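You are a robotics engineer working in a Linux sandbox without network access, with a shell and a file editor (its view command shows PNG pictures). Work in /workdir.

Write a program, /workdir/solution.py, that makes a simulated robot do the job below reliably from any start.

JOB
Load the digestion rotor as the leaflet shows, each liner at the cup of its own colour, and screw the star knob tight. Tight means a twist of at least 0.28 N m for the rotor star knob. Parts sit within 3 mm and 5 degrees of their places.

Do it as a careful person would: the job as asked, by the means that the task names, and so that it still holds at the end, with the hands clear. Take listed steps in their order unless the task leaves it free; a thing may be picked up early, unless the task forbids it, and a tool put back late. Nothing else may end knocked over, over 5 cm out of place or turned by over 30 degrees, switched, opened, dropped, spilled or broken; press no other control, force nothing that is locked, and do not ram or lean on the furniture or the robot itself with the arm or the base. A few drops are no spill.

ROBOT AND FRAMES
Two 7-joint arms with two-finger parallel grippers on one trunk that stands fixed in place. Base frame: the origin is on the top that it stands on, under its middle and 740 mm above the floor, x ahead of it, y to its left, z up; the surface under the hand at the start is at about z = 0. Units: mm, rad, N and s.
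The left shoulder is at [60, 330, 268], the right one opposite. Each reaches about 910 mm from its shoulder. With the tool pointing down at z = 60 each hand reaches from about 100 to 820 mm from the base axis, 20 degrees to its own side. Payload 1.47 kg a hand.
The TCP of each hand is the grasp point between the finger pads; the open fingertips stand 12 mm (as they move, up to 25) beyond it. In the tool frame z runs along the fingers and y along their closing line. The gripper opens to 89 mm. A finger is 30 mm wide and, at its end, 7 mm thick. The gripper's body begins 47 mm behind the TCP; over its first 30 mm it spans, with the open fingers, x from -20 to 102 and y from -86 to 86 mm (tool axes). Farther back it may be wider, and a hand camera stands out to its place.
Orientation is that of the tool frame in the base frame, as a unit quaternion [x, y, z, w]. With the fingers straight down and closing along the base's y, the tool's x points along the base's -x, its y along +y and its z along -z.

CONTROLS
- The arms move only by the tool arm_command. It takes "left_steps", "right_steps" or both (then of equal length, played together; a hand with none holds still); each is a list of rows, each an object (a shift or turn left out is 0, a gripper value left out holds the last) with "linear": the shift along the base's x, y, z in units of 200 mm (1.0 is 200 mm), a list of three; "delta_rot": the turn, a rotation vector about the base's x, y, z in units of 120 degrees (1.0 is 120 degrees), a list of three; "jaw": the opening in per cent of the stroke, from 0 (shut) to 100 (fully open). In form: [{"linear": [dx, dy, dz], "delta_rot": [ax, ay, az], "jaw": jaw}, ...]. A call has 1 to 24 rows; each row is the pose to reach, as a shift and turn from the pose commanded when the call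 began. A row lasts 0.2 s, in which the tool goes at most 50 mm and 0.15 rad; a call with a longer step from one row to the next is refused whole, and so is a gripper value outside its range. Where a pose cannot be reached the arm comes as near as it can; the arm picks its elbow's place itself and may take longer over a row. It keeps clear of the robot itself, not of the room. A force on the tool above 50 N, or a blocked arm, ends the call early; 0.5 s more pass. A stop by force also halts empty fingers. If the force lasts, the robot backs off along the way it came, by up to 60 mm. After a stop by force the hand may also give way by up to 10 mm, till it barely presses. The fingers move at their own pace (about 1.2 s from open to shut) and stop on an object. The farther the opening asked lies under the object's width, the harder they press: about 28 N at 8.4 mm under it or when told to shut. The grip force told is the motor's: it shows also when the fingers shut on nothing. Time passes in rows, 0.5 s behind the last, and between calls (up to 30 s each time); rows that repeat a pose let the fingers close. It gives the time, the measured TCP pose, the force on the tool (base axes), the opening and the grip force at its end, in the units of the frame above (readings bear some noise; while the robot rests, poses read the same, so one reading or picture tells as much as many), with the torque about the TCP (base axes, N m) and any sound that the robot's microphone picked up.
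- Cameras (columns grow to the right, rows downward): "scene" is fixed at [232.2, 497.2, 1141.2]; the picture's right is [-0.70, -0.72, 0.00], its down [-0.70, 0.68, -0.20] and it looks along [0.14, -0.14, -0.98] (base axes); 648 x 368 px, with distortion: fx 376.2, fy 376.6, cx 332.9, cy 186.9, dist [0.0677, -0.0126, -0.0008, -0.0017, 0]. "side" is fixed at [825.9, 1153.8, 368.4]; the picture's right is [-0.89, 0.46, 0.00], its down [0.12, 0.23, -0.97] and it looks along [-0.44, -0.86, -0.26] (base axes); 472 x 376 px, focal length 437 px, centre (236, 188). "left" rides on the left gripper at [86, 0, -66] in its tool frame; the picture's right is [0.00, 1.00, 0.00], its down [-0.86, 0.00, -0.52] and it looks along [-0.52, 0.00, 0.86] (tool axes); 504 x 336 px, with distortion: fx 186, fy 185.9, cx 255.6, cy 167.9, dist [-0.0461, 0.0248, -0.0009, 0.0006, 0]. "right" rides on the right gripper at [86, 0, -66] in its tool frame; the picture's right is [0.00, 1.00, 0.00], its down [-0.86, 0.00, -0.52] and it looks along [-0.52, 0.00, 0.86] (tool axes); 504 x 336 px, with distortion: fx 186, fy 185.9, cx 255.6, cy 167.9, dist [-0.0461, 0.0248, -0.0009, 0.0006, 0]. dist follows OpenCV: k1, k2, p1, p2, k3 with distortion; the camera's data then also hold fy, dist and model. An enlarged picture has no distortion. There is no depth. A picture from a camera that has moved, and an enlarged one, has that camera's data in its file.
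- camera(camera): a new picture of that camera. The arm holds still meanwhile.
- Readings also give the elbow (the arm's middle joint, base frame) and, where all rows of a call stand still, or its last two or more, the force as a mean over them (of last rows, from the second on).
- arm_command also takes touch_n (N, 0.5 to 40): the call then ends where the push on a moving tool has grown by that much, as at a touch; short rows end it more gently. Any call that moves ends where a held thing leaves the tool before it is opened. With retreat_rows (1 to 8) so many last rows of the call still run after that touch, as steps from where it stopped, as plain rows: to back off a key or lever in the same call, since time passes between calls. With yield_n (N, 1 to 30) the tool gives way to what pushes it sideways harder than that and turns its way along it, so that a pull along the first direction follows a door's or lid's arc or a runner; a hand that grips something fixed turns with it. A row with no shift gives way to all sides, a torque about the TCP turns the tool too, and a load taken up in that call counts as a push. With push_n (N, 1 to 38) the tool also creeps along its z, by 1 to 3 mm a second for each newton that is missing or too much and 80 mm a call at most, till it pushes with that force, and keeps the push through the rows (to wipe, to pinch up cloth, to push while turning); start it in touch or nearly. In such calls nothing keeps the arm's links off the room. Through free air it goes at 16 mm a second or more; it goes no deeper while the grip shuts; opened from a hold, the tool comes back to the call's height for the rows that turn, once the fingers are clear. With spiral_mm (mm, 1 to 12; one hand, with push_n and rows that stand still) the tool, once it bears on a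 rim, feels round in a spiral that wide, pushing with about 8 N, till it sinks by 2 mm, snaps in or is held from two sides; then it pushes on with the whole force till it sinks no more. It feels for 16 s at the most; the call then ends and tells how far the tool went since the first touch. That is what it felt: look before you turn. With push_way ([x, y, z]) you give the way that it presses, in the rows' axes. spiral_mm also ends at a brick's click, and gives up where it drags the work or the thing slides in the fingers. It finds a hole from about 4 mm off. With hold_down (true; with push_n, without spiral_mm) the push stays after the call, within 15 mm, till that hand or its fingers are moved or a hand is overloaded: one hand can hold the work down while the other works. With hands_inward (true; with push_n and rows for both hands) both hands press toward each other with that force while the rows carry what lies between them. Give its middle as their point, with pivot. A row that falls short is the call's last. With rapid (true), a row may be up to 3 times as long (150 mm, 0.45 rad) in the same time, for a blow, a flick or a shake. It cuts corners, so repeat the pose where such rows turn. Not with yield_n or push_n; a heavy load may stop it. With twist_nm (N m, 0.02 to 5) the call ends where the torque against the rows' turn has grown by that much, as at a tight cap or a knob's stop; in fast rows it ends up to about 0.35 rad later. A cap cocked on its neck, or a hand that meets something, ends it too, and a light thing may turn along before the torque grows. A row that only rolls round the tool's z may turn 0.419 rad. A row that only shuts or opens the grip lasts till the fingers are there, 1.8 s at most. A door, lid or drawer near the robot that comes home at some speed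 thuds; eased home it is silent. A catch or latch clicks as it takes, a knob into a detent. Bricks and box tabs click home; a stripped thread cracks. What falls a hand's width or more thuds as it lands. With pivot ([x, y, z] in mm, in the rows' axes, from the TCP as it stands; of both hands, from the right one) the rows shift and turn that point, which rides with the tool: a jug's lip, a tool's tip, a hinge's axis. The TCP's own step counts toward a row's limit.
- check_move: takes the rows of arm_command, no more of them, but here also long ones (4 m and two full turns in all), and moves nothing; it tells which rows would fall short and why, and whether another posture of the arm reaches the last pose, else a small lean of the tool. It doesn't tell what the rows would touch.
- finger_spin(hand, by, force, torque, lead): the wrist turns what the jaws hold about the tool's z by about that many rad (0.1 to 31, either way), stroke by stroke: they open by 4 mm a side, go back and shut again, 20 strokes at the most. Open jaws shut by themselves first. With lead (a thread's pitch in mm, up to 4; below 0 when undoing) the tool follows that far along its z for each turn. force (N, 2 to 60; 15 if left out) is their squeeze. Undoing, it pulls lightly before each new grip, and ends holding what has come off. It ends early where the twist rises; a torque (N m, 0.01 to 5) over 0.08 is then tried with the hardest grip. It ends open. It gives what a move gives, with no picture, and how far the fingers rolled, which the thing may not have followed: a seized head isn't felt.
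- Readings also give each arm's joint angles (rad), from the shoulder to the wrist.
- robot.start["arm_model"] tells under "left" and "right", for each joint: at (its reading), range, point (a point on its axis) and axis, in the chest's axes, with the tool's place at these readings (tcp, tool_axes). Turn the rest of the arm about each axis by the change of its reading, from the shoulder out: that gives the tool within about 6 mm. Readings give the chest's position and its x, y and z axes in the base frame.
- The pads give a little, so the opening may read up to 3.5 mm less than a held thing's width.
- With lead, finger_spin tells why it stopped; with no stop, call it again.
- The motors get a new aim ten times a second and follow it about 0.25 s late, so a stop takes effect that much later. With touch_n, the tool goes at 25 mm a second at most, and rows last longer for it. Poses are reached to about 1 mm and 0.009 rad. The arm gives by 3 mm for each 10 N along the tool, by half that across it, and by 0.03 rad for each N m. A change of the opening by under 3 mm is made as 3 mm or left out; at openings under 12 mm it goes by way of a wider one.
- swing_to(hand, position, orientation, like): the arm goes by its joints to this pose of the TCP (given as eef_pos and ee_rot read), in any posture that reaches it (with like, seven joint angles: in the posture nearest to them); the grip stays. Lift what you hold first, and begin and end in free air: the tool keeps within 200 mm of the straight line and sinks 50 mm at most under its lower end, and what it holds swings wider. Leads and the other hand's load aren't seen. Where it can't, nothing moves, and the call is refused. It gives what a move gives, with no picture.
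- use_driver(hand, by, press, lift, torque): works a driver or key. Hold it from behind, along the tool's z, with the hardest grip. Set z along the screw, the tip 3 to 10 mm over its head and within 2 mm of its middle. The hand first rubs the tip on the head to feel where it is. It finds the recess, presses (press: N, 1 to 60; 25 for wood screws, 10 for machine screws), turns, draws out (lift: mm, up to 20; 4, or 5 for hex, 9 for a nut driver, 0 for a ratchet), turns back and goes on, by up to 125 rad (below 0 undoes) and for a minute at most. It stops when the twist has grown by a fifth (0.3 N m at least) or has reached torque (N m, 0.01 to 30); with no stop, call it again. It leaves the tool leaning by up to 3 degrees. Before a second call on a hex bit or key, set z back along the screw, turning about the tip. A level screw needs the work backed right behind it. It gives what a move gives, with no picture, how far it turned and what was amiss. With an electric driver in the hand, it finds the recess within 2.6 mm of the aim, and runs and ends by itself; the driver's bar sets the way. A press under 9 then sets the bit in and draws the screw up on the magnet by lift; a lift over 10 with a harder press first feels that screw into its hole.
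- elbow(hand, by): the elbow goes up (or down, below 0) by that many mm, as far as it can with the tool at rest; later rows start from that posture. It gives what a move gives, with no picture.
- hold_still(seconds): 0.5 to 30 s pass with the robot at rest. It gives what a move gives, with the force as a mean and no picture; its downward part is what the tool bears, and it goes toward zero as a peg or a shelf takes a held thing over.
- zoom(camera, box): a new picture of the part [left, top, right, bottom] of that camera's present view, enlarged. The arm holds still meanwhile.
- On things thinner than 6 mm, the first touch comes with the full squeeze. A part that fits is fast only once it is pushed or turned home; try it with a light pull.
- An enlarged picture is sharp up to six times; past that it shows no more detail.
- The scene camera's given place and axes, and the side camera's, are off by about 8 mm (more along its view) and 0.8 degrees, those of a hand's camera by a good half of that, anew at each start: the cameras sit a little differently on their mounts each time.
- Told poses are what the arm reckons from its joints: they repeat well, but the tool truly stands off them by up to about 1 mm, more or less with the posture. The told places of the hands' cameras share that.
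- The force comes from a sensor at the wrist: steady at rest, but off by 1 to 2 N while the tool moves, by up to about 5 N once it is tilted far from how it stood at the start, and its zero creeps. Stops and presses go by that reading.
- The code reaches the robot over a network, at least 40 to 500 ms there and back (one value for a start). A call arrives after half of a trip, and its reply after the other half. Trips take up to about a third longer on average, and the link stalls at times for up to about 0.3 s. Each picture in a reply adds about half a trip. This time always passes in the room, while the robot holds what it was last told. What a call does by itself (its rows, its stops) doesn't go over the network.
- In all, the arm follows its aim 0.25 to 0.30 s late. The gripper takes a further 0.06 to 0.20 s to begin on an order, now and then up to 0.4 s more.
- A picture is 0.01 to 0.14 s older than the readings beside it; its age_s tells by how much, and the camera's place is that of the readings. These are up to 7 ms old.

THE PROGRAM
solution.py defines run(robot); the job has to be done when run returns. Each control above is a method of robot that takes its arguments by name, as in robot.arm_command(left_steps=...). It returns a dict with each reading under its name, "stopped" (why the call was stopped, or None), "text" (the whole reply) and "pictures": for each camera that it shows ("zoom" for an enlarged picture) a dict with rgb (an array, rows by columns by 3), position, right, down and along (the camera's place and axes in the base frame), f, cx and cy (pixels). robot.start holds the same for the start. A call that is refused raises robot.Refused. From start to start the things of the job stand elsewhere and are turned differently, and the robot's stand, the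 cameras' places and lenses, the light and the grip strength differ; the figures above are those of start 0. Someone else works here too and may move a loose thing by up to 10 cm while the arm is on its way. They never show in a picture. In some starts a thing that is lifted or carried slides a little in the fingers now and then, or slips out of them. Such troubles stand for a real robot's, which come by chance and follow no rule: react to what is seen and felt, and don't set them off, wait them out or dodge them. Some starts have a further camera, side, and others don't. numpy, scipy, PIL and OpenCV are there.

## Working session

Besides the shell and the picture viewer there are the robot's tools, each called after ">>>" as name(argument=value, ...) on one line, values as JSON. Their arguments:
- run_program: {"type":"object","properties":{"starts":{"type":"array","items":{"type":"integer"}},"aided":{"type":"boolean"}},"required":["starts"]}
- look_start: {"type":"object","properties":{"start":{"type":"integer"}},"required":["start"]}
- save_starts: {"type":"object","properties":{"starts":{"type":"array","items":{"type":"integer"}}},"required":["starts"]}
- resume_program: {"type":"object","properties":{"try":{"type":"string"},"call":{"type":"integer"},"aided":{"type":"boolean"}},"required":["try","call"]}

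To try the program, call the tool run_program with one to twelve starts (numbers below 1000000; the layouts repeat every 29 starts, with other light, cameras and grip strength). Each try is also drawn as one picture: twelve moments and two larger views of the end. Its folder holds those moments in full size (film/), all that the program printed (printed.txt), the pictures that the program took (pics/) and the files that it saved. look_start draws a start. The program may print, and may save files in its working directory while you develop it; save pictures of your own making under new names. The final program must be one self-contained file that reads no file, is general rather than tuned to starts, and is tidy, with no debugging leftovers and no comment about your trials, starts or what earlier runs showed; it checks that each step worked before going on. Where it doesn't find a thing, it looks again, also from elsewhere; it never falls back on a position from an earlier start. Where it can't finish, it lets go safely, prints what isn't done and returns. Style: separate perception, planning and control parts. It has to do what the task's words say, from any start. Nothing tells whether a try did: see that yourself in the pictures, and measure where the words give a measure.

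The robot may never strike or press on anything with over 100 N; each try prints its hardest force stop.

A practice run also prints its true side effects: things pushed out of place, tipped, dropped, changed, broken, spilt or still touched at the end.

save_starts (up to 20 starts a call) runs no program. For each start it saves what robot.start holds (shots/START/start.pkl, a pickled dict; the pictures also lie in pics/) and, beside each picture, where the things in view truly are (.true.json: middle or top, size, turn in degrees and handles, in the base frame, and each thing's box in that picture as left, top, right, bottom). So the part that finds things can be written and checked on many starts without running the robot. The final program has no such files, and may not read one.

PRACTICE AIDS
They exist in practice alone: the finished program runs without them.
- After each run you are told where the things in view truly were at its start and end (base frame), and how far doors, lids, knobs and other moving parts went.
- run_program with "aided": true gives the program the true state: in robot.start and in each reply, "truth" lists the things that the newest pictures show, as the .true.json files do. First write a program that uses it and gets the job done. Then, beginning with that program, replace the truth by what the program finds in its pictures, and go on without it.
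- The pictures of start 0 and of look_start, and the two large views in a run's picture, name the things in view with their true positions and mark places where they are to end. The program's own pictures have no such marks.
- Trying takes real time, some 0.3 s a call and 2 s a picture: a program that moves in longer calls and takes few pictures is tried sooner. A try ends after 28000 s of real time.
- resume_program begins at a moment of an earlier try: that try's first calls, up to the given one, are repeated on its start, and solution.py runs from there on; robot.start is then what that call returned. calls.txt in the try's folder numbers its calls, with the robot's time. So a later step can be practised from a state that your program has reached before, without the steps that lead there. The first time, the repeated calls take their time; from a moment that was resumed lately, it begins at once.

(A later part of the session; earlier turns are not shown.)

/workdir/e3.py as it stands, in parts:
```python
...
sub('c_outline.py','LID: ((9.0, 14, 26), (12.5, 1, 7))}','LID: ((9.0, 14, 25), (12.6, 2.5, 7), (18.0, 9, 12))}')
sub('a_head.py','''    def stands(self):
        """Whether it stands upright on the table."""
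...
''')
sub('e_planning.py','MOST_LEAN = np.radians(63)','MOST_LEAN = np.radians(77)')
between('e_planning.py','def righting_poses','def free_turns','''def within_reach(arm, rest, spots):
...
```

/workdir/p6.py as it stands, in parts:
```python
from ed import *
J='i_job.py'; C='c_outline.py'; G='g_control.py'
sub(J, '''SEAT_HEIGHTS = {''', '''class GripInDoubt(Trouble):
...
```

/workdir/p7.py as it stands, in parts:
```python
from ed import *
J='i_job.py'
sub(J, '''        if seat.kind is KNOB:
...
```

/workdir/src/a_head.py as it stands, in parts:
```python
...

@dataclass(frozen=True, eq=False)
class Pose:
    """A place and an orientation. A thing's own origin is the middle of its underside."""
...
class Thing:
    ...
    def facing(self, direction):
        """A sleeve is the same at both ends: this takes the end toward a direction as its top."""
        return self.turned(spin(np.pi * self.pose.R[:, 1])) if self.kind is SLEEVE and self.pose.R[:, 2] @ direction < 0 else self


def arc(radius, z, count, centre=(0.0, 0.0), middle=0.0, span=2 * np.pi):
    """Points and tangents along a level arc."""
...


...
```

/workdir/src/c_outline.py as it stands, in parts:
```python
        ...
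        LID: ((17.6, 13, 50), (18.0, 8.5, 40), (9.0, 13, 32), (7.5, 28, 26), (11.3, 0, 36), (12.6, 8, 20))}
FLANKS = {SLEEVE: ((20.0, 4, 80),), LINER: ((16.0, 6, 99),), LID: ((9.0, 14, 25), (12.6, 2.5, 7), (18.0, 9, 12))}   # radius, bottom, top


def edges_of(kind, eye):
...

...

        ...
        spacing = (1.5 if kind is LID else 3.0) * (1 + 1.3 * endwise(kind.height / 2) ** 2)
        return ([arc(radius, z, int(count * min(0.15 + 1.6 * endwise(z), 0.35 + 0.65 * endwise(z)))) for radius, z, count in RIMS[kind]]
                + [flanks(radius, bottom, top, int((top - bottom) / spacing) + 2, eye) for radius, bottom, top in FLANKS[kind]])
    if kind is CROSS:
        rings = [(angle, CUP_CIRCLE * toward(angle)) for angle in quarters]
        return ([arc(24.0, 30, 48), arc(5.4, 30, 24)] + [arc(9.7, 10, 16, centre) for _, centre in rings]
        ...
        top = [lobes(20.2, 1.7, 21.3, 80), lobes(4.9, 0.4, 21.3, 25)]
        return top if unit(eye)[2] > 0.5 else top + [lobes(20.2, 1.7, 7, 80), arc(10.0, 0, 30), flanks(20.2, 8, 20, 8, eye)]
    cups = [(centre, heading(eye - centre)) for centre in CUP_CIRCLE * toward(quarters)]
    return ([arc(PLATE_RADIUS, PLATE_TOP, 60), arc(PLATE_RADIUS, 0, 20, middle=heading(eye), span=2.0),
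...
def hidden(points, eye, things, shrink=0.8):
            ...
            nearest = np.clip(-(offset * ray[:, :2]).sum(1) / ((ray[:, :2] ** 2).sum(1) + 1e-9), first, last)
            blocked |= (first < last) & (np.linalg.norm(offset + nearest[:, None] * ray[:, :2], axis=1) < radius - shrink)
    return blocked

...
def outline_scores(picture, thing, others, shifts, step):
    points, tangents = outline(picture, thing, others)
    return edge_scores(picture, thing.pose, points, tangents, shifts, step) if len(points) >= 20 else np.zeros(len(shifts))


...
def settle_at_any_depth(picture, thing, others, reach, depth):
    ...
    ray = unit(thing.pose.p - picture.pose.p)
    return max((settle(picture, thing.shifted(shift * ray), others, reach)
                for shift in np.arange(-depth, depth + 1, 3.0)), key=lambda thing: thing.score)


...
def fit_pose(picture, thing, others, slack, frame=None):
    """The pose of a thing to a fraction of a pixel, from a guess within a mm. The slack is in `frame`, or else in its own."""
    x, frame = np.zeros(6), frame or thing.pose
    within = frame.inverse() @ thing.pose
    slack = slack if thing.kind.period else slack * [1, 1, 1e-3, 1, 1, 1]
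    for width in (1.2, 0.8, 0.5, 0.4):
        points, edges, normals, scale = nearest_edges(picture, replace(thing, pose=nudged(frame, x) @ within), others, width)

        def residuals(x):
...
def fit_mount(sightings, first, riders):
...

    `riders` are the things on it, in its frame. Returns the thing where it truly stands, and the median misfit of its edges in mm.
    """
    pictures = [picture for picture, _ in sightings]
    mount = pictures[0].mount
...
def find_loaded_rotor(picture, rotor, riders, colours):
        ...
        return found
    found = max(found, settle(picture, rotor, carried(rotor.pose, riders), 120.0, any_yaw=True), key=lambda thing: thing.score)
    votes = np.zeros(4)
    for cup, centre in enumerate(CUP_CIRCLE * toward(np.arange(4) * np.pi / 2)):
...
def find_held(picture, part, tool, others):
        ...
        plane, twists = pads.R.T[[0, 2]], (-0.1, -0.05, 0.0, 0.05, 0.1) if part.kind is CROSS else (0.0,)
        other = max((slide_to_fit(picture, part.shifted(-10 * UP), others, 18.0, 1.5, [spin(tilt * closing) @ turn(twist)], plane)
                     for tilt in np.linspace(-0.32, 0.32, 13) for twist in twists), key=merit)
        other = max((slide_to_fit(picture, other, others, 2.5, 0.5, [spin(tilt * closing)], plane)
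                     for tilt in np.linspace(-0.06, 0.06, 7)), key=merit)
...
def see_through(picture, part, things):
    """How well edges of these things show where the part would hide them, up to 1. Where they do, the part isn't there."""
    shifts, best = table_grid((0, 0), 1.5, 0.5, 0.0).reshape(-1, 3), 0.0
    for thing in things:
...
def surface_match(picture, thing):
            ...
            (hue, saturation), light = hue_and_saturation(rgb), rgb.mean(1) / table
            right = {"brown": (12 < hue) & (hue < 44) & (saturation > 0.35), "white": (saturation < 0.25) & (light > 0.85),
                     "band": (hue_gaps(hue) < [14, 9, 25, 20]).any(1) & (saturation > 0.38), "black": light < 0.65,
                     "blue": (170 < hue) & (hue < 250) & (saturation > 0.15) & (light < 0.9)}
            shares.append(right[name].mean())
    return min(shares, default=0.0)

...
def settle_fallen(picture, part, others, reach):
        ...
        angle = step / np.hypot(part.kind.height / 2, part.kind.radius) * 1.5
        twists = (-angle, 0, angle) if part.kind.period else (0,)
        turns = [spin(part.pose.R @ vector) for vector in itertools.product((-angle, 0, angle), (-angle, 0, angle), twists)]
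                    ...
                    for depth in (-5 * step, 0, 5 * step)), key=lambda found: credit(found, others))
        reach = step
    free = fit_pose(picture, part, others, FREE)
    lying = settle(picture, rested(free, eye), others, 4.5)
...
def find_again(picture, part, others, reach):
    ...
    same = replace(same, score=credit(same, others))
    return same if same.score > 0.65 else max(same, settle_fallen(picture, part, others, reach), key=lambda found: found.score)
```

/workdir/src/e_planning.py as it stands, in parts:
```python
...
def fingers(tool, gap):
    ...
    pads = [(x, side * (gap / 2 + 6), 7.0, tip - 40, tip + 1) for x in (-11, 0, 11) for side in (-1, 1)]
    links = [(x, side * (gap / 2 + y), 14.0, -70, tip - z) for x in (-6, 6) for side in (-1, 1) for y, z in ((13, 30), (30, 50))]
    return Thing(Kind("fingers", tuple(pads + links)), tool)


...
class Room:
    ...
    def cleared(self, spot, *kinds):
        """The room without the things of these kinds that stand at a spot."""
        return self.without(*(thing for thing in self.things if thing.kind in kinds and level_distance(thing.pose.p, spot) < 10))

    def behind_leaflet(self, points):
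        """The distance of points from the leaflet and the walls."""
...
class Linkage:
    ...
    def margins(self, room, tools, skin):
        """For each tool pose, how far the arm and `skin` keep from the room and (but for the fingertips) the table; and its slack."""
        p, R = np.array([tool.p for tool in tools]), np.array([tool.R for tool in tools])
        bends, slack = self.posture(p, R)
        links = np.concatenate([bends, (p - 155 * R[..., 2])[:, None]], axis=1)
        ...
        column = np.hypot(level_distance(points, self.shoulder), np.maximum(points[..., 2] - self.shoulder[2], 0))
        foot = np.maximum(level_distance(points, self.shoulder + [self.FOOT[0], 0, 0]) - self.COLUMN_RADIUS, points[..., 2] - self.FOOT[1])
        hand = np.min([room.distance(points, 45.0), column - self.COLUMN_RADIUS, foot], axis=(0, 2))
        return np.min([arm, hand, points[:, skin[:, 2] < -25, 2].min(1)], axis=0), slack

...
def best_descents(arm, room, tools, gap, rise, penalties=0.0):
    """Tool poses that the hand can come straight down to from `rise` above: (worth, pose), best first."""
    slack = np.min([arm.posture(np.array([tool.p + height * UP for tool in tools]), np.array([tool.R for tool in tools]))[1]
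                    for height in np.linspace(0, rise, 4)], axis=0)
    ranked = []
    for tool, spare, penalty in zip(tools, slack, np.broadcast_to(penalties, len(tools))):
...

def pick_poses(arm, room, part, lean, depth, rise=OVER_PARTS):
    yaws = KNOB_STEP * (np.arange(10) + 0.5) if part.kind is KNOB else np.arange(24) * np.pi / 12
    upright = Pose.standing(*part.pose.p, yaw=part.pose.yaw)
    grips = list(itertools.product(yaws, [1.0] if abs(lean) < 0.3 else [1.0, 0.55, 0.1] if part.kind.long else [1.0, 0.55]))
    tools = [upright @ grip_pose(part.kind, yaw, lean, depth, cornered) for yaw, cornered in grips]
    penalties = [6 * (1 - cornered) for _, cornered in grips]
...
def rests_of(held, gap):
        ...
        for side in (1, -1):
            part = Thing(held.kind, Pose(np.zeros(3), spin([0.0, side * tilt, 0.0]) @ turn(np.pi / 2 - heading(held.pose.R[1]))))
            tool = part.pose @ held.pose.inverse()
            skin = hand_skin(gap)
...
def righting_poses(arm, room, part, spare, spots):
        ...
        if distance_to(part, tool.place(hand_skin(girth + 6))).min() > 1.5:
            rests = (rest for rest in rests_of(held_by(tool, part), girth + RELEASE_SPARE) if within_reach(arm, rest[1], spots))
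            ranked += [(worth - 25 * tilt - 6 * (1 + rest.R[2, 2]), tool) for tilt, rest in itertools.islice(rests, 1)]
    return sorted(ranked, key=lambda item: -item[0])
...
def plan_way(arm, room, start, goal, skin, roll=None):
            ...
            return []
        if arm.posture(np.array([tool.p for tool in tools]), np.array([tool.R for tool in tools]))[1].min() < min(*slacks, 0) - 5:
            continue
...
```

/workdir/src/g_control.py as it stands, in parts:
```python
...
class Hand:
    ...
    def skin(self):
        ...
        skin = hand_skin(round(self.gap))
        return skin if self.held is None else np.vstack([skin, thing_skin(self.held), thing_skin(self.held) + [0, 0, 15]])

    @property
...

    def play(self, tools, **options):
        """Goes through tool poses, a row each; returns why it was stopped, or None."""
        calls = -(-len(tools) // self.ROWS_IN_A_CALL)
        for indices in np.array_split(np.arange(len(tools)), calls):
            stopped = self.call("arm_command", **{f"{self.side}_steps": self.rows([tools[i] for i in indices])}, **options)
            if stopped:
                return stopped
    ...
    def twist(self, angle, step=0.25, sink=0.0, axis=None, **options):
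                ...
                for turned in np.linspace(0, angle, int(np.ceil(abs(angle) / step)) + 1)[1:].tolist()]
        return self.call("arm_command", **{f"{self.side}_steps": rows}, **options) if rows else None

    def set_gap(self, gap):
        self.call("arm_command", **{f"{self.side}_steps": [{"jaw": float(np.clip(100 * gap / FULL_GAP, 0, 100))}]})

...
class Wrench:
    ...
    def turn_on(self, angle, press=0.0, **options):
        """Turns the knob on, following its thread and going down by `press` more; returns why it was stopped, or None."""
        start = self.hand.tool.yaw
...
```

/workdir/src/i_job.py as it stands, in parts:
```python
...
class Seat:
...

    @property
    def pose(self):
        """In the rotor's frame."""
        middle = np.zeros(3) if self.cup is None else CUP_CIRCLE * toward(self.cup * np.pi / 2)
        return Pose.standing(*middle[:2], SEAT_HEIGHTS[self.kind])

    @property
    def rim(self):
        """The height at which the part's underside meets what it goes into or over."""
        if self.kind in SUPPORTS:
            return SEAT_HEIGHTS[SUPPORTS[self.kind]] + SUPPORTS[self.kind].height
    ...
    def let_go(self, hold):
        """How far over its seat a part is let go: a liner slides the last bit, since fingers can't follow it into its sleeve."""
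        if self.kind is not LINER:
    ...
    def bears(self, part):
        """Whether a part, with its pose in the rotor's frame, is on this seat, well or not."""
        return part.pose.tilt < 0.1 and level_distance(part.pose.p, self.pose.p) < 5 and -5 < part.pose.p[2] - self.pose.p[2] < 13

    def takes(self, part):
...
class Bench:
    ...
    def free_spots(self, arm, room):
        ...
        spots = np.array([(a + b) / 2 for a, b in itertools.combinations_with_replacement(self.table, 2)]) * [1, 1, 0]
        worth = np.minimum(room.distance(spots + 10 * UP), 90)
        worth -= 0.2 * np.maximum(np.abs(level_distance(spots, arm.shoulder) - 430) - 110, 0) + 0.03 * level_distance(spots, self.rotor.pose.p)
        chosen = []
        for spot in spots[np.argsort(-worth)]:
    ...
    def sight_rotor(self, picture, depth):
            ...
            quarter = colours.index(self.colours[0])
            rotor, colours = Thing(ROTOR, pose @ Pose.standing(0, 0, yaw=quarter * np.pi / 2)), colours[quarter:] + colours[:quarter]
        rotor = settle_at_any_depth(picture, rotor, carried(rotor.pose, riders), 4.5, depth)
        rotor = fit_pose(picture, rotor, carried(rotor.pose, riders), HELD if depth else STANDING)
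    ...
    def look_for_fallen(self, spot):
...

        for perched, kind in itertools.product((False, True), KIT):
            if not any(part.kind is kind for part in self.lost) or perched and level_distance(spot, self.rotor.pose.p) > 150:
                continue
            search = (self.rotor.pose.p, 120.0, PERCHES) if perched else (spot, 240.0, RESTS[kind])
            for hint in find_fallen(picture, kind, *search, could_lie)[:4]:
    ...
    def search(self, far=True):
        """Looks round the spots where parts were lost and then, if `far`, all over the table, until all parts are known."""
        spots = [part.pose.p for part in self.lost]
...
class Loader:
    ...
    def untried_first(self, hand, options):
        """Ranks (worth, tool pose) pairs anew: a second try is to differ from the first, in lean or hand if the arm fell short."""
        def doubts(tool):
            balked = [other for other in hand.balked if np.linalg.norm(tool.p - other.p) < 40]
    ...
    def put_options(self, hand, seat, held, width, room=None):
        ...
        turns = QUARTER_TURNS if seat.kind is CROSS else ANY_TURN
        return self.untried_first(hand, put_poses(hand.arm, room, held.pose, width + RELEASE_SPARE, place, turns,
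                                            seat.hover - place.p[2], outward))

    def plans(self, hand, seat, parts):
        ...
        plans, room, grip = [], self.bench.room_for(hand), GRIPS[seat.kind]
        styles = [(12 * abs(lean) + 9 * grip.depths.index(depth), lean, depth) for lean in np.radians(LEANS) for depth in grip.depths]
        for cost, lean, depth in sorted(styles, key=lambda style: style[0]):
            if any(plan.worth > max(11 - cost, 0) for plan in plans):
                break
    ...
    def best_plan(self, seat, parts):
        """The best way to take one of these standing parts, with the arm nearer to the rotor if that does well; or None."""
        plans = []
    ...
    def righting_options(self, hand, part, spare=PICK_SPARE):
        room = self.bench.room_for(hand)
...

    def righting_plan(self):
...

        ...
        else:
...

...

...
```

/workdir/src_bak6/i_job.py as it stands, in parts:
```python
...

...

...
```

```bash
cd /workdir && python3 t_seq.py 6 19 21 > /tmp/before.txt; rm -rf src_bak8 && cp -r src src_bak8 && python3 - <<'E'
from ed import *
sub('a_head.py','''        return self.turned(spin(np.pi * self.pose.R[:, 1])) if self.kind is SLEEVE and self.pose.R[:, 2] @ direction < 0 else self
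''','''        if self.kind is SLEEVE and self.pose.R[:, 2] @ direction < 0:
            return self.turned(spin(np.pi * self.pose.R[:, 1]))
        return self
''')
sub('a_head.py','''@dataclass(frozen=True, eq=False)
class Kind:''','''def stacked(poses):
    """The places and the orientations of poses, as two arrays."""
    return np.array([pose.p for pose in poses]), np.array([pose.R for pose in poses])


@dataclass(frozen=True, eq=False)
class Kind:''')
sub('a_head.py','''def arc(radius, z, count''','''def best_scoring(things):
    return max(things, key=lambda thing: thing.score)


def arc(radius, z, count''')
f='c_outline.py'
sub(f,'''FLANKS = {SLEEVE: ((20.0, 4, 80),), LINER: ((16.0, 6, 99),), LID: ((9.0, 14, 25), (12.6, 2.5, 7), (18.0, 9, 12))}   # radius, bottom, top
''','''FLANKS = {SLEEVE: ((20.0, 4, 80),),   # radius, bottom, top
          LINER: ((16.0, 6, 99),),
          LID: ((9.0, 14, 25), (12.6, 2.5, 7), (18.0, 9, 12))}
''')
between(f,'''        return ([arc(radius, z, int(count * min(0.15''','''    if kind is CROSS:
        rings''','''        rims = [arc(radius, z, int(count * min(0.15 + 1.6 * endwise(z), 0.35 + 0.65 * endwise(z))))
                for radius, z, count in RIMS[kind]]
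        return rims + [flanks(radius, bottom, top, int((top - bottom) / spacing) + 2, eye)
                       for radius, bottom, top in FLANKS[kind]]
''')
sub(f,'''        return top if unit(eye)[2] > 0.5 else top + [lobes(20.2, 1.7, 7, 80), arc(10.0, 0, 30), flanks(20.2, 8, 20, 8, eye)]
''','''        below = [lobes(20.2, 1.7, 7, 80), arc(10.0, 0, 30), flanks(20.2, 8, 20, 8, eye)]
        return top if unit(eye)[2] > 0.5 else top + below
''')
sub(f,'''            blocked |= (first < last) & (np.linalg.norm(offset + nearest[:, None] * ray[:, :2], axis=1) < radius - shrink)
''','''            off_axis = np.linalg.norm(offset + nearest[:, None] * ray[:, :2], axis=1)
            blocked |= (first < last) & (off_axis < radius - shrink)
''')
sub(f,'''    return edge_scores(picture, thing.pose, points, tangents, shifts, step) if len(points) >= 20 else np.zeros(len(shifts))
''','''    if len(points) < 20:
        return np.zeros(len(shifts))
    return edge_scores(picture, thing.pose, points, tangents, shifts, step)
''')
sub(f,'''    """The pose of a thing to a fraction of a pixel, from a guess within a mm. The slack is in `frame`, or else in its own."""
''','''    """The pose of a thing to a fraction of a pixel, from a guess within a mm.

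    The slack is given in `frame`, or else in the thing's own.
    """
''')
sub(f,'''        points, edges, normals, scale = nearest_edges(picture, replace(thing, pose=nudged(frame, x) @ within), others, width)
''','''        guess = replace(thing, pose=nudged(frame, x) @ within)
        points, edges, normals, scale = nearest_edges(picture, guess, others, width)
''')
sub(f,'''    `riders` are the things on it, in its frame. Returns the thing where it truly stands, and the median misfit of its edges in mm.
''','''    `riders` are the things on it, in its frame.
    Returns the thing where it truly stands, and the median misfit of its edges in mm.
''')
sub(f,'''    found = max(found, settle(picture, rotor, carried(rotor.pose, riders), 120.0, any_yaw=True), key=lambda thing: thing.score)
''','''    found = best_scoring([found, settle(picture, rotor, carried(rotor.pose, riders), 120.0, any_yaw=True)])
''')
sub(f,'''    return max((settle(picture, thing.shifted(shift * ray), others, reach)
                for shift in np.arange(-depth, depth + 1, 3.0)), key=lambda thing: thing.score)
''','''    return best_scoring(settle(picture, thing.shifted(shift * ray), others, reach)
                        for shift in np.arange(-depth, depth + 1, 3.0))
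''')
sub(f,'''        other = max((slide_to_fit(picture, part.shifted(-10 * UP), others, 18.0, 1.5, [spin(tilt * closing) @ turn(twist)], plane)
                     for tilt in np.linspace(-0.32, 0.32, 13) for twist in twists), key=merit)
''','''        turns = [spin(tilt * closing) @ turn(twist) for tilt in np.linspace(-0.32, 0.32, 13) for twist in twists]
        other = max((slide_to_fit(picture, part.shifted(-10 * UP), others, 18.0, 1.5, [turned], plane)
                     for turned in turns), key=merit)
''')
sub(f,'''    """How well edges of these things show where the part would hide them, up to 1. Where they do, the part isn't there."""
''','''    """How well edges of these things show where the part would hide them, up to 1; if they do, it isn't there."""
''')
sub(f,'''            right = {"brown": (12 < hue) & (hue < 44) & (saturation > 0.35), "white": (saturation < 0.25) & (light > 0.85),
                     "band": (hue_gaps(hue) < [14, 9, 25, 20]).any(1) & (saturation > 0.38), "black": light < 0.65,
''','''            right = {"brown": (12 < hue) & (hue < 44) & (saturation > 0.35),
                     "white": (saturation < 0.25) & (light > 0.85),
                     "band": (hue_gaps(hue) < [14, 9, 25, 20]).any(1) & (saturation > 0.38),
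                     "black": light < 0.65,
''')
between(f,'''        twists = (-angle, 0, angle) if part.kind.period''','''        reach = step
    free''','''        tilts = -angle, 0, angle
        twists = tilts if part.kind.period else (0,)
        turns = [spin(part.pose.R @ vector) for vector in itertools.product(tilts, tilts, twists)]
        guesses = [part.shifted(depth * unit(part.middle - eye)) for depth in (-5 * step, 0, 5 * step)]
        part = max((slide_to_fit(picture, guess, others, reach, step, turns, across) for guess in guesses),
                   key=lambda found: credit(found, others))
''')
sub(f,'''max(same, settle_fallen(picture, part, others, reach), key=lambda found: found.score)''','''best_scoring([same, settle_fallen(picture, part, others, reach)])''')
f='e_planning.py'
sub(f,'''    links = [(x, side * (gap / 2 + y), 14.0, -70, tip - z) for x in (-6, 6) for side in (-1, 1) for y, z in ((13, 30), (30, 50))]
''','''    links = [(x, side * (gap / 2 + y), 14.0, -70, tip - z)
             for x in (-6, 6) for side in (-1, 1) for y, z in ((13, 30), (30, 50))]
''')
sub(f,'''        return self.without(*(thing for thing in self.things if thing.kind in kinds and level_distance(thing.pose.p, spot) < 10))
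''','''        return self.without(*(thing for thing in self.things
                              if thing.kind in kinds and level_distance(thing.pose.p, spot) < 10))
''')
sub(f,'''        """For each tool pose, how far the arm and `skin` keep from the room and (but for the fingertips) the table; and its slack."""
        p, R = np.array([tool.p for tool in tools]), np.array([tool.R for tool in tools])
''','''        """For each tool pose, how far the arm and `skin` keep from the room and the table; and the arm's slack.

        The fingertips may come down to the table.
        """
        p, R = stacked(tools)
''')
sub(f,'''        foot = np.maximum(level_distance(points, self.shoulder + [self.FOOT[0], 0, 0]) - self.COLUMN_RADIUS, points[..., 2] - self.FOOT[1])
''','''        foot = np.maximum(level_distance(points, self.shoulder + [self.FOOT[0], 0, 0]) - self.COLUMN_RADIUS,
                          points[..., 2] - self.FOOT[1])
''')
sub(f,'''    slack = np.min([arm.posture(np.array([tool.p + height * UP for tool in tools]), np.array([tool.R for tool in tools]))[1]
                    for height in np.linspace(0, rise, 4)], axis=0)
''','''    p, R = stacked(tools)
    slack = np.min([arm.posture(p + height * UP, R)[1] for height in np.linspace(0, rise, 4)], axis=0)
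''')
sub(f,'''def pick_poses(arm, room, part, lean, depth, rise=OVER_PARTS):
''','''def pick_poses(arm, room, part, lean, depth, rise=OVER_PARTS):
    """Tool poses with this lean that grip a standing part from above: (worth, pose), best first."""
''')
sub(f,'''    grips = list(itertools.product(yaws, [1.0] if abs(lean) < 0.3 else [1.0, 0.55, 0.1] if part.kind.long else [1.0, 0.55]))
''','''    corners = [1.0] if abs(lean) < 0.3 else [1.0, 0.55, 0.1] if part.kind.long else [1.0, 0.55]
    grips = list(itertools.product(yaws, corners))
''')
sub(f,'''            part = Thing(held.kind, Pose(np.zeros(3), spin([0.0, side * tilt, 0.0]) @ turn(np.pi / 2 - heading(held.pose.R[1]))))
''','''            R = spin([0.0, side * tilt, 0.0]) @ turn(np.pi / 2 - heading(held.pose.R[1]))
            part = Thing(held.kind, Pose(np.zeros(3), R))
''')
sub(f,'''            rests = (rest for rest in rests_of(held_by(tool, part), girth + RELEASE_SPARE) if within_reach(arm, rest[1], spots))
''','''            rests = ((tilt, rest) for tilt, rest in rests_of(held_by(tool, part), girth + RELEASE_SPARE)
                     if within_reach(arm, rest, spots))
''')
sub(f,'''arm.posture(np.array([tool.p for tool in tools]), np.array([tool.R for tool in tools]))[1].min()''','''arm.posture(*stacked(tools))[1].min()''')
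f='g_control.py'
sub(f,'''        return skin if self.held is None else np.vstack([skin, thing_skin(self.held), thing_skin(self.held) + [0, 0, 15]])
''','''        if self.held is None:
            return skin
        return np.vstack([skin, thing_skin(self.held), thing_skin(self.held) + [0, 0, 15]])
''')
sub(f,'''            stopped = self.call("arm_command", **{f"{self.side}_steps": self.rows([tools[i] for i in indices])}, **options)
''','''            stopped = self.command(self.rows([tools[i] for i in indices]), **options)
''')
sub(f,'''    def play(self, tools, **options):
''','''    def command(self, rows, **options):
        return self.call("arm_command", **{f"{self.side}_steps": rows}, **options)

    def play(self, tools, **options):
''')
sub(f,'''self.call("arm_command", **{f"{self.side}_steps": rows}, **options) if rows else None''','''self.command(rows, **options) if rows else None''')
sub(f,'''self.call("arm_command", **{f"{self.side}_steps": [{"jaw": float(np.clip(100 * gap / FULL_GAP, 0, 100))}]})''','''self.command([{"jaw": float(np.clip(100 * gap / FULL_GAP, 0, 100))}])''')
sub(f,'''"""Turns the knob on, following its thread and going down by `press` more; returns why it was stopped, or None."""''','''"""Turns the knob on, following its thread and going `press` deeper; returns why it was stopped, or None."""''')
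f='i_job.py'
sub(f,'''"""How far over its seat a part is let go: a liner slides the last bit, since fingers can't follow it into its sleeve."""''','''"""How far over its seat a part is let go: fingers can't follow a liner all the way into its sleeve."""''')
sub(f,'''        return part.pose.tilt < 0.1 and level_distance(part.pose.p, self.pose.p) < 5 and -5 < part.pose.p[2] - self.pose.p[2] < 13
''','''        off = part.pose.p - self.pose.p
        return part.pose.tilt < 0.1 and level_distance(off, 0) < 5 and -5 < off[2] < 13
''')
sub(f,'''        worth = np.minimum(room.distance(spots + 10 * UP), 90)
        worth -= 0.2 * np.maximum(np.abs(level_distance(spots, arm.shoulder) - 430) - 110, 0) + 0.03 * level_distance(spots, self.rotor.pose.p)
''','''        worth = np.minimum(room.distance(spots + 10 * UP), 90) - 0.03 * level_distance(spots, self.rotor.pose.p)
        worth -= 0.2 * np.maximum(np.abs(level_distance(spots, arm.shoulder) - 430) - 110, 0)
''')
sub(f,'''            rotor, colours = Thing(ROTOR, pose @ Pose.standing(0, 0, yaw=quarter * np.pi / 2)), colours[quarter:] + colours[:quarter]
''','''            rotor = Thing(ROTOR, pose @ Pose.standing(0, 0, yaw=quarter * np.pi / 2))
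            colours = colours[quarter:] + colours[:quarter]
''')
sub(f,'''        for perched, kind in itertools.product((False, True), KIT):
            if not any(part.kind is kind for part in self.lost) or perched and level_distance(spot, self.rotor.pose.p) > 150:
                continue
''','''        near_rotor = level_distance(spot, self.rotor.pose.p) <= 150
        for perched, kind in itertools.product((False, True) if near_rotor else (False,), KIT):
            if not any(part.kind is kind for part in self.lost):
                continue
''')
sub(f,'''"""Looks round the spots where parts were lost and then, if `far`, all over the table, until all parts are known."""''','''"""Looks round the spots where parts were lost and then, if `far`, all over the table, until all are known."""''')
sub(f,'''        """Ranks (worth, tool pose) pairs anew: a second try is to differ from the first, in lean or hand if the arm fell short."""
''','''        """Ranks (worth, tool pose) pairs anew, so that a second try differs from the first.

        Where the arm fell short, it is to differ in the lean or in the hand.
        """
''')
sub(f,'''        styles = [(12 * abs(lean) + 9 * grip.depths.index(depth), lean, depth) for lean in np.radians(LEANS) for depth in grip.depths]
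''','''        styles = [(12 * abs(lean) + 9 * grip.depths.index(depth), lean, depth)
                  for lean in np.radians(LEANS) for depth in grip.depths]
''')
sub(f,'''"""The best way to take one of these standing parts, with the arm nearer to the rotor if that does well; or None."""''','''"""The best way to take one of these standing parts, or None. The arm nearer to the rotor is asked first."""''')
sub(f,'''        return self.untried_first(hand, righting_poses(hand.arm, room, part, spare, self.bench.free_spots(hand.arm, room)))
''','''        spots = self.bench.free_spots(hand.arm, room)
        return self.untried_first(hand, righting_poses(hand.arm, room, part, spare, spots))
''')
sub(f,'''        return self.untried_first(hand, put_poses(hand.arm, room, held.pose, width + RELEASE_SPARE, place, turns,
                                            seat.hover - place.p[2], outward))
''','''        gap, rise = width + RELEASE_SPARE, seat.hover - place.p[2]
        return self.untried_first(hand, put_poses(hand.arm, room, held.pose, gap, place, turns, rise, outward))
''')
sub(f,'''        """Takes a part for an empty seat. Before that it stands up what has fallen, and moves what is in the way or badly placed."""
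''','''        """Takes a part for an empty seat.

        Before that it stands up what has fallen, and moves what is in the way or badly placed.
        """
''')
sub(f,'''            plan = self.righting_plan() or self.best_plan(seat, [part for part in parts if part.stands]) or self.clearing_plan(parts)
''','''            standing = [part for part in parts if part.stands]
            plan = self.righting_plan() or self.best_plan(seat, standing) or self.clearing_plan(parts)
''')
sub(f,'''            tools = [plan.tool.shifted(part.pose.p - planned.pose.p) if not part.kind.period else part.pose @ planned.pose.inverse() @ plan.tool]
            options = best_descents(hand.arm, bench.room().without(part), tools, gap, OVER_PARTS)
''','''            if part.kind.period:
                tool = part.pose @ planned.pose.inverse() @ plan.tool
            else:
                tool = plan.tool.shifted(part.pose.p - planned.pose.p)
            options = best_descents(hand.arm, bench.room().without(part), [tool], gap, OVER_PARTS)
''')
sub(f,'''    def pick(self, plan):
''','''    def pick(self, plan):
        """Goes over a part, looks at it afresh, grips it and lifts it."""
''')
sub(f,'''"""Comes down on a part from straight above, with a look just over it (and beside it, if it stands), and closes on it."""''','''"""Comes straight down on a part and closes on it, with a look just over it and, if it stands, beside it."""''')
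sub(f,'''"""A tool pose that leaves the held part on the table, as upright as may be, where a good grip is to be had if it can."""''','''"""A tool pose that leaves the held part on the table, as upright and as easy to take again as may be."""''')
sub(f,'''            lying, tools = tilt > 1.3, []
            for spot in spots:
                options = put_poses(hand.arm, room, rest.inverse(), gap, Pose.standing(*spot), ANY_TURN[::4 if lying else 1], OVER_PARTS)
''','''            lying, tools = tilt > 1.3, []
            turns = ANY_TURN[::4] if lying else ANY_TURN
            for spot in spots:
                options = put_poses(hand.arm, room, rest.inverse(), gap, Pose.standing(*spot), turns, OVER_PARTS)
''')
sub(f,'''                if seen.score > (SURE if seat.kind is KNOB else 0.75) or seen.score > 0.5 and coloured_like(picture, seen):
''','''                plain = SURE if seat.kind is KNOB else 0.75
                if seen.score > plain or seen.score > 0.5 and coloured_like(picture, seen):
''')
sub(f,'''max((settle(picture, guess, screens, 4.5, any_yaw=True) for guess in guesses), key=lambda thing: thing.score)''','''best_scoring(settle(picture, guess, screens, 4.5, any_yaw=True) for guess in guesses)''')
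between(f,'    def insert(self, seat):','    def sight(self, seat):','''    def insert(self, seat):
        """Takes the held part to its seat, lowers it by feel, and lets go."""
        bench, hand = self.bench, self.hand
        place = self.line_up(seat)
        over_seat = self.lower(seat, place @ hand.held.pose.inverse())
        if seat.kind is KNOB:
            # The thread is started before the fingers open, so that the knob stays on.
            turnable = free_turns(hand.arm, bench.room(), hand.tool)[1] * KNOB_STEP
            hand.twist(max(turnable, -4.5), axis=place.p, push_n=5.0)
            log("  twisted", hand.load.pose.p - place.p, hand.read("contact_force"))
        pose = hand.load.pose.raised(0.0 if seat.kind is KNOB else -over_seat)
        bench.loaded[seat] = replace(hand.held, pose=bench.rotor.pose.inverse() @ pose)
        hand.release()
        hand.move(hand.tool.raised(max(70.0, OVER_ROTOR + 25 - hand.tool.p[2])), 20.0)

    def line_up(self, seat):
        """Brings the held part straight over its seat; returns the part's pose when seated."""
        hand = self.hand
        options = self.put_options(hand, seat, hand.held, hand.width)
        if not options:
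            raise Trouble("this grip can't seat the part")
        if seat.kind is KNOB:
            options.sort(key=lambda option: -min(hand.arm.roll(option[1]), 2.1) - min(option[0], 8))
        tool = options[0][1]
        self.tried.append(tool)
        log("put", seat, options[0][0], polar(hand.arm, tool))
        place = tool @ hand.held.pose
        hand.travel(tool.raised(seat.hover - place.p[2]), self.bench.room())
        place = self.aim(seat, place, whole=True)
        for _ in range(3):
            hand.move(place.raised(seat.brink - place.p[2]) @ hand.held.pose.inverse(), 25.0)
            place = self.aim(seat, place, whole=False)
            log("  off", hand.load.pose.p - place.p, np.degrees(hand.load.pose.tilt), hand.read("joint angles"))
            if level_distance(hand.load.pose.p, place.p) < 1.5 and hand.load.pose.tilt < 0.03:
                break
        return place

    def lower(self, seat, tool):
        """Lowers the held part toward the tool pose that seats it; returns how far over its seat it has stopped."""
        hand, above = self.hand, self.hand.tool.p[2]
        hand.check_way(tool.raised(seat.let_go(hand.held.pose)))
        rim = tool.p[2] + seat.rim - seat.pose.p[2]
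        hand.move(tool.raised(rim - tool.p[2] + 8), 15.0)
        edges = [rim, tool.p[2]] + {CROSS: [tool.p[2] + 15], KNOB: [rim - 5]}.get(seat.kind, [])
        free = THREAD_LENGTH if seat.kind is KNOB else seat.let_go(hand.held.pose)
        beyond = 0.0 if seat.kind is LINER and free > 2 else 5.0
        touched = False
        for touch in (4.0, 7.0, 10.0, 10.0):   # a part that only rubs on the way goes on
            touched |= hand.feel_down(tool.raised(free - beyond), edges, touch)
            self.check_grip()
            if hand.tool.p[2] < tool.p[2] + free + 1.5 or hand.read("contact_force")[2] > 6:
                break
        short = hand.tool.p[2] - tool.p[2] - free
        log("  down", touched, "short", short, hand.tool.p - tool.p, hand.read("contact_force"), hand.gap)
        if short <= 3.5 and (touched or free):
            return free + short
        hand.move(hand.tool.raised(above - hand.tool.p[2]), 10.0)
        if short > 3.5:
            raise GripInDoubt(f"the part stopped {short:.0f} mm short of its seat")
        raise RotorInDoubt("the part did not meet its seat")

''')
sub(f,'''    @property
    def hover(self):
        """The height at which the part's underside is carried over the rotor."""
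        return max(OVER_ROTOR, self.rim + (55 if self.kind is CROSS else 35))
''','''    @property
    def brink(self):
        """The height of the part's underside at which it is lined up, with the rim in view below it."""
        return self.rim + (55 if self.kind is CROSS else 35)

    @property
    def hover(self):
        """The height at which the part's underside is carried over the rotor."""
        return max(OVER_ROTOR, self.brink)
''')
E
python3 build.py && awk 'length>120' solution.py; python3 t_seq.py 6 19 21 > /tmp/after.txt; diff <(sed 's/ [0-9]*s$//' /tmp/before.txt) <(sed 's/ [0-9]*s$//' /tmp/after.txt) && echo same; cat /tmp/after.txt; python3 t_thru.py | cut -c70- | head -3
cat > lint.py <<'E'
import ast,re,builtins,sys
src=open('/workdir/solution.py').read(); tree=ast.parse(src)
names=set(); 
for n in ast.walk(tree):
    if isinstance(n,(ast.FunctionDef,ast.ClassDef)): names.add(n.name)
    elif isinstance(n,ast.Name) and isinstance(n.ctx,ast.Store): names.add(n.id)
    elif isinstance(n,ast.Attribute) and isinstance(n.ctx,ast.Store): names.add(n.attr)
    elif isinstance(n,ast.alias): names.add(n.asname or n.name)
    elif isinstance(n,ast.arg): names.add(n.arg)
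    elif isinstance(n,ast.ExceptHandler) and n.name: names.add(n.name)
loads={n.id for n in ast.walk(tree) if isinstance(n,ast.Name) and isinstance(n.ctx,ast.Load)}
attrs={n.attr for n in ast.walk(tree) if isinstance(n,ast.Attribute) and isinstance(n.ctx,ast.Load)}
print('unused',sorted(n for n in names if n not in loads|attrs and not n.startswith('_')))
print('undefined',sorted(n for n in loads if n not in names and not hasattr(builtins,n)))
for fn in ast.walk(tree):
    if isinstance(fn,ast.FunctionDef):
        st={n.id for n in ast.walk(fn) if isinstance(n,ast.Name) and isinstance(n.ctx,ast.Store)}|{a.arg for a in fn.args.args}
        ld={n.id for n in ast.walk(fn) if isinstance(n,ast.Name) and isinstance(n.ctx,ast.Load)}
        u=[n for n in st-ld if n not in('_','self')]
        if u: print('unused local',fn.name,u)
E
python3 lint.py
```

```text
same
6 [('l', [2.6, 450.0, 500.0]), ('r', [0.2, 190.0, 550.0])] ['sleeve:-1 l30 z68', 'sleeve:-1 l20 z94', 'lid:12 l20 z44', '[3, -3]'] 16s
19 [('l', [2.6, 450.0, 500.0]), ('r', [2.6, 190.0, 550.0])] ['sleeve:13 l20 z68', 'lid:0 l30 z45', 'knob:5 l0 z27', '[4, -3]'] 11s
21 [('r', [-2.6, 450.0, 500.0]), ('l', [-2.6, 190.0, 550.0])] ['sleeve:12 l20 z68', 'sleeve:12 l20 z68', '[3, -3]'] 8s

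70.9  190.9   79.13] 0.81 24 0.98
[252.65 193.09  88.82] 0.77 31 0.98
unused []
undefined []
```

```bash
cd /workdir && python3 build.py dev_log.py && python3 -m py_compile solution.py
```

```text
(no output)
```

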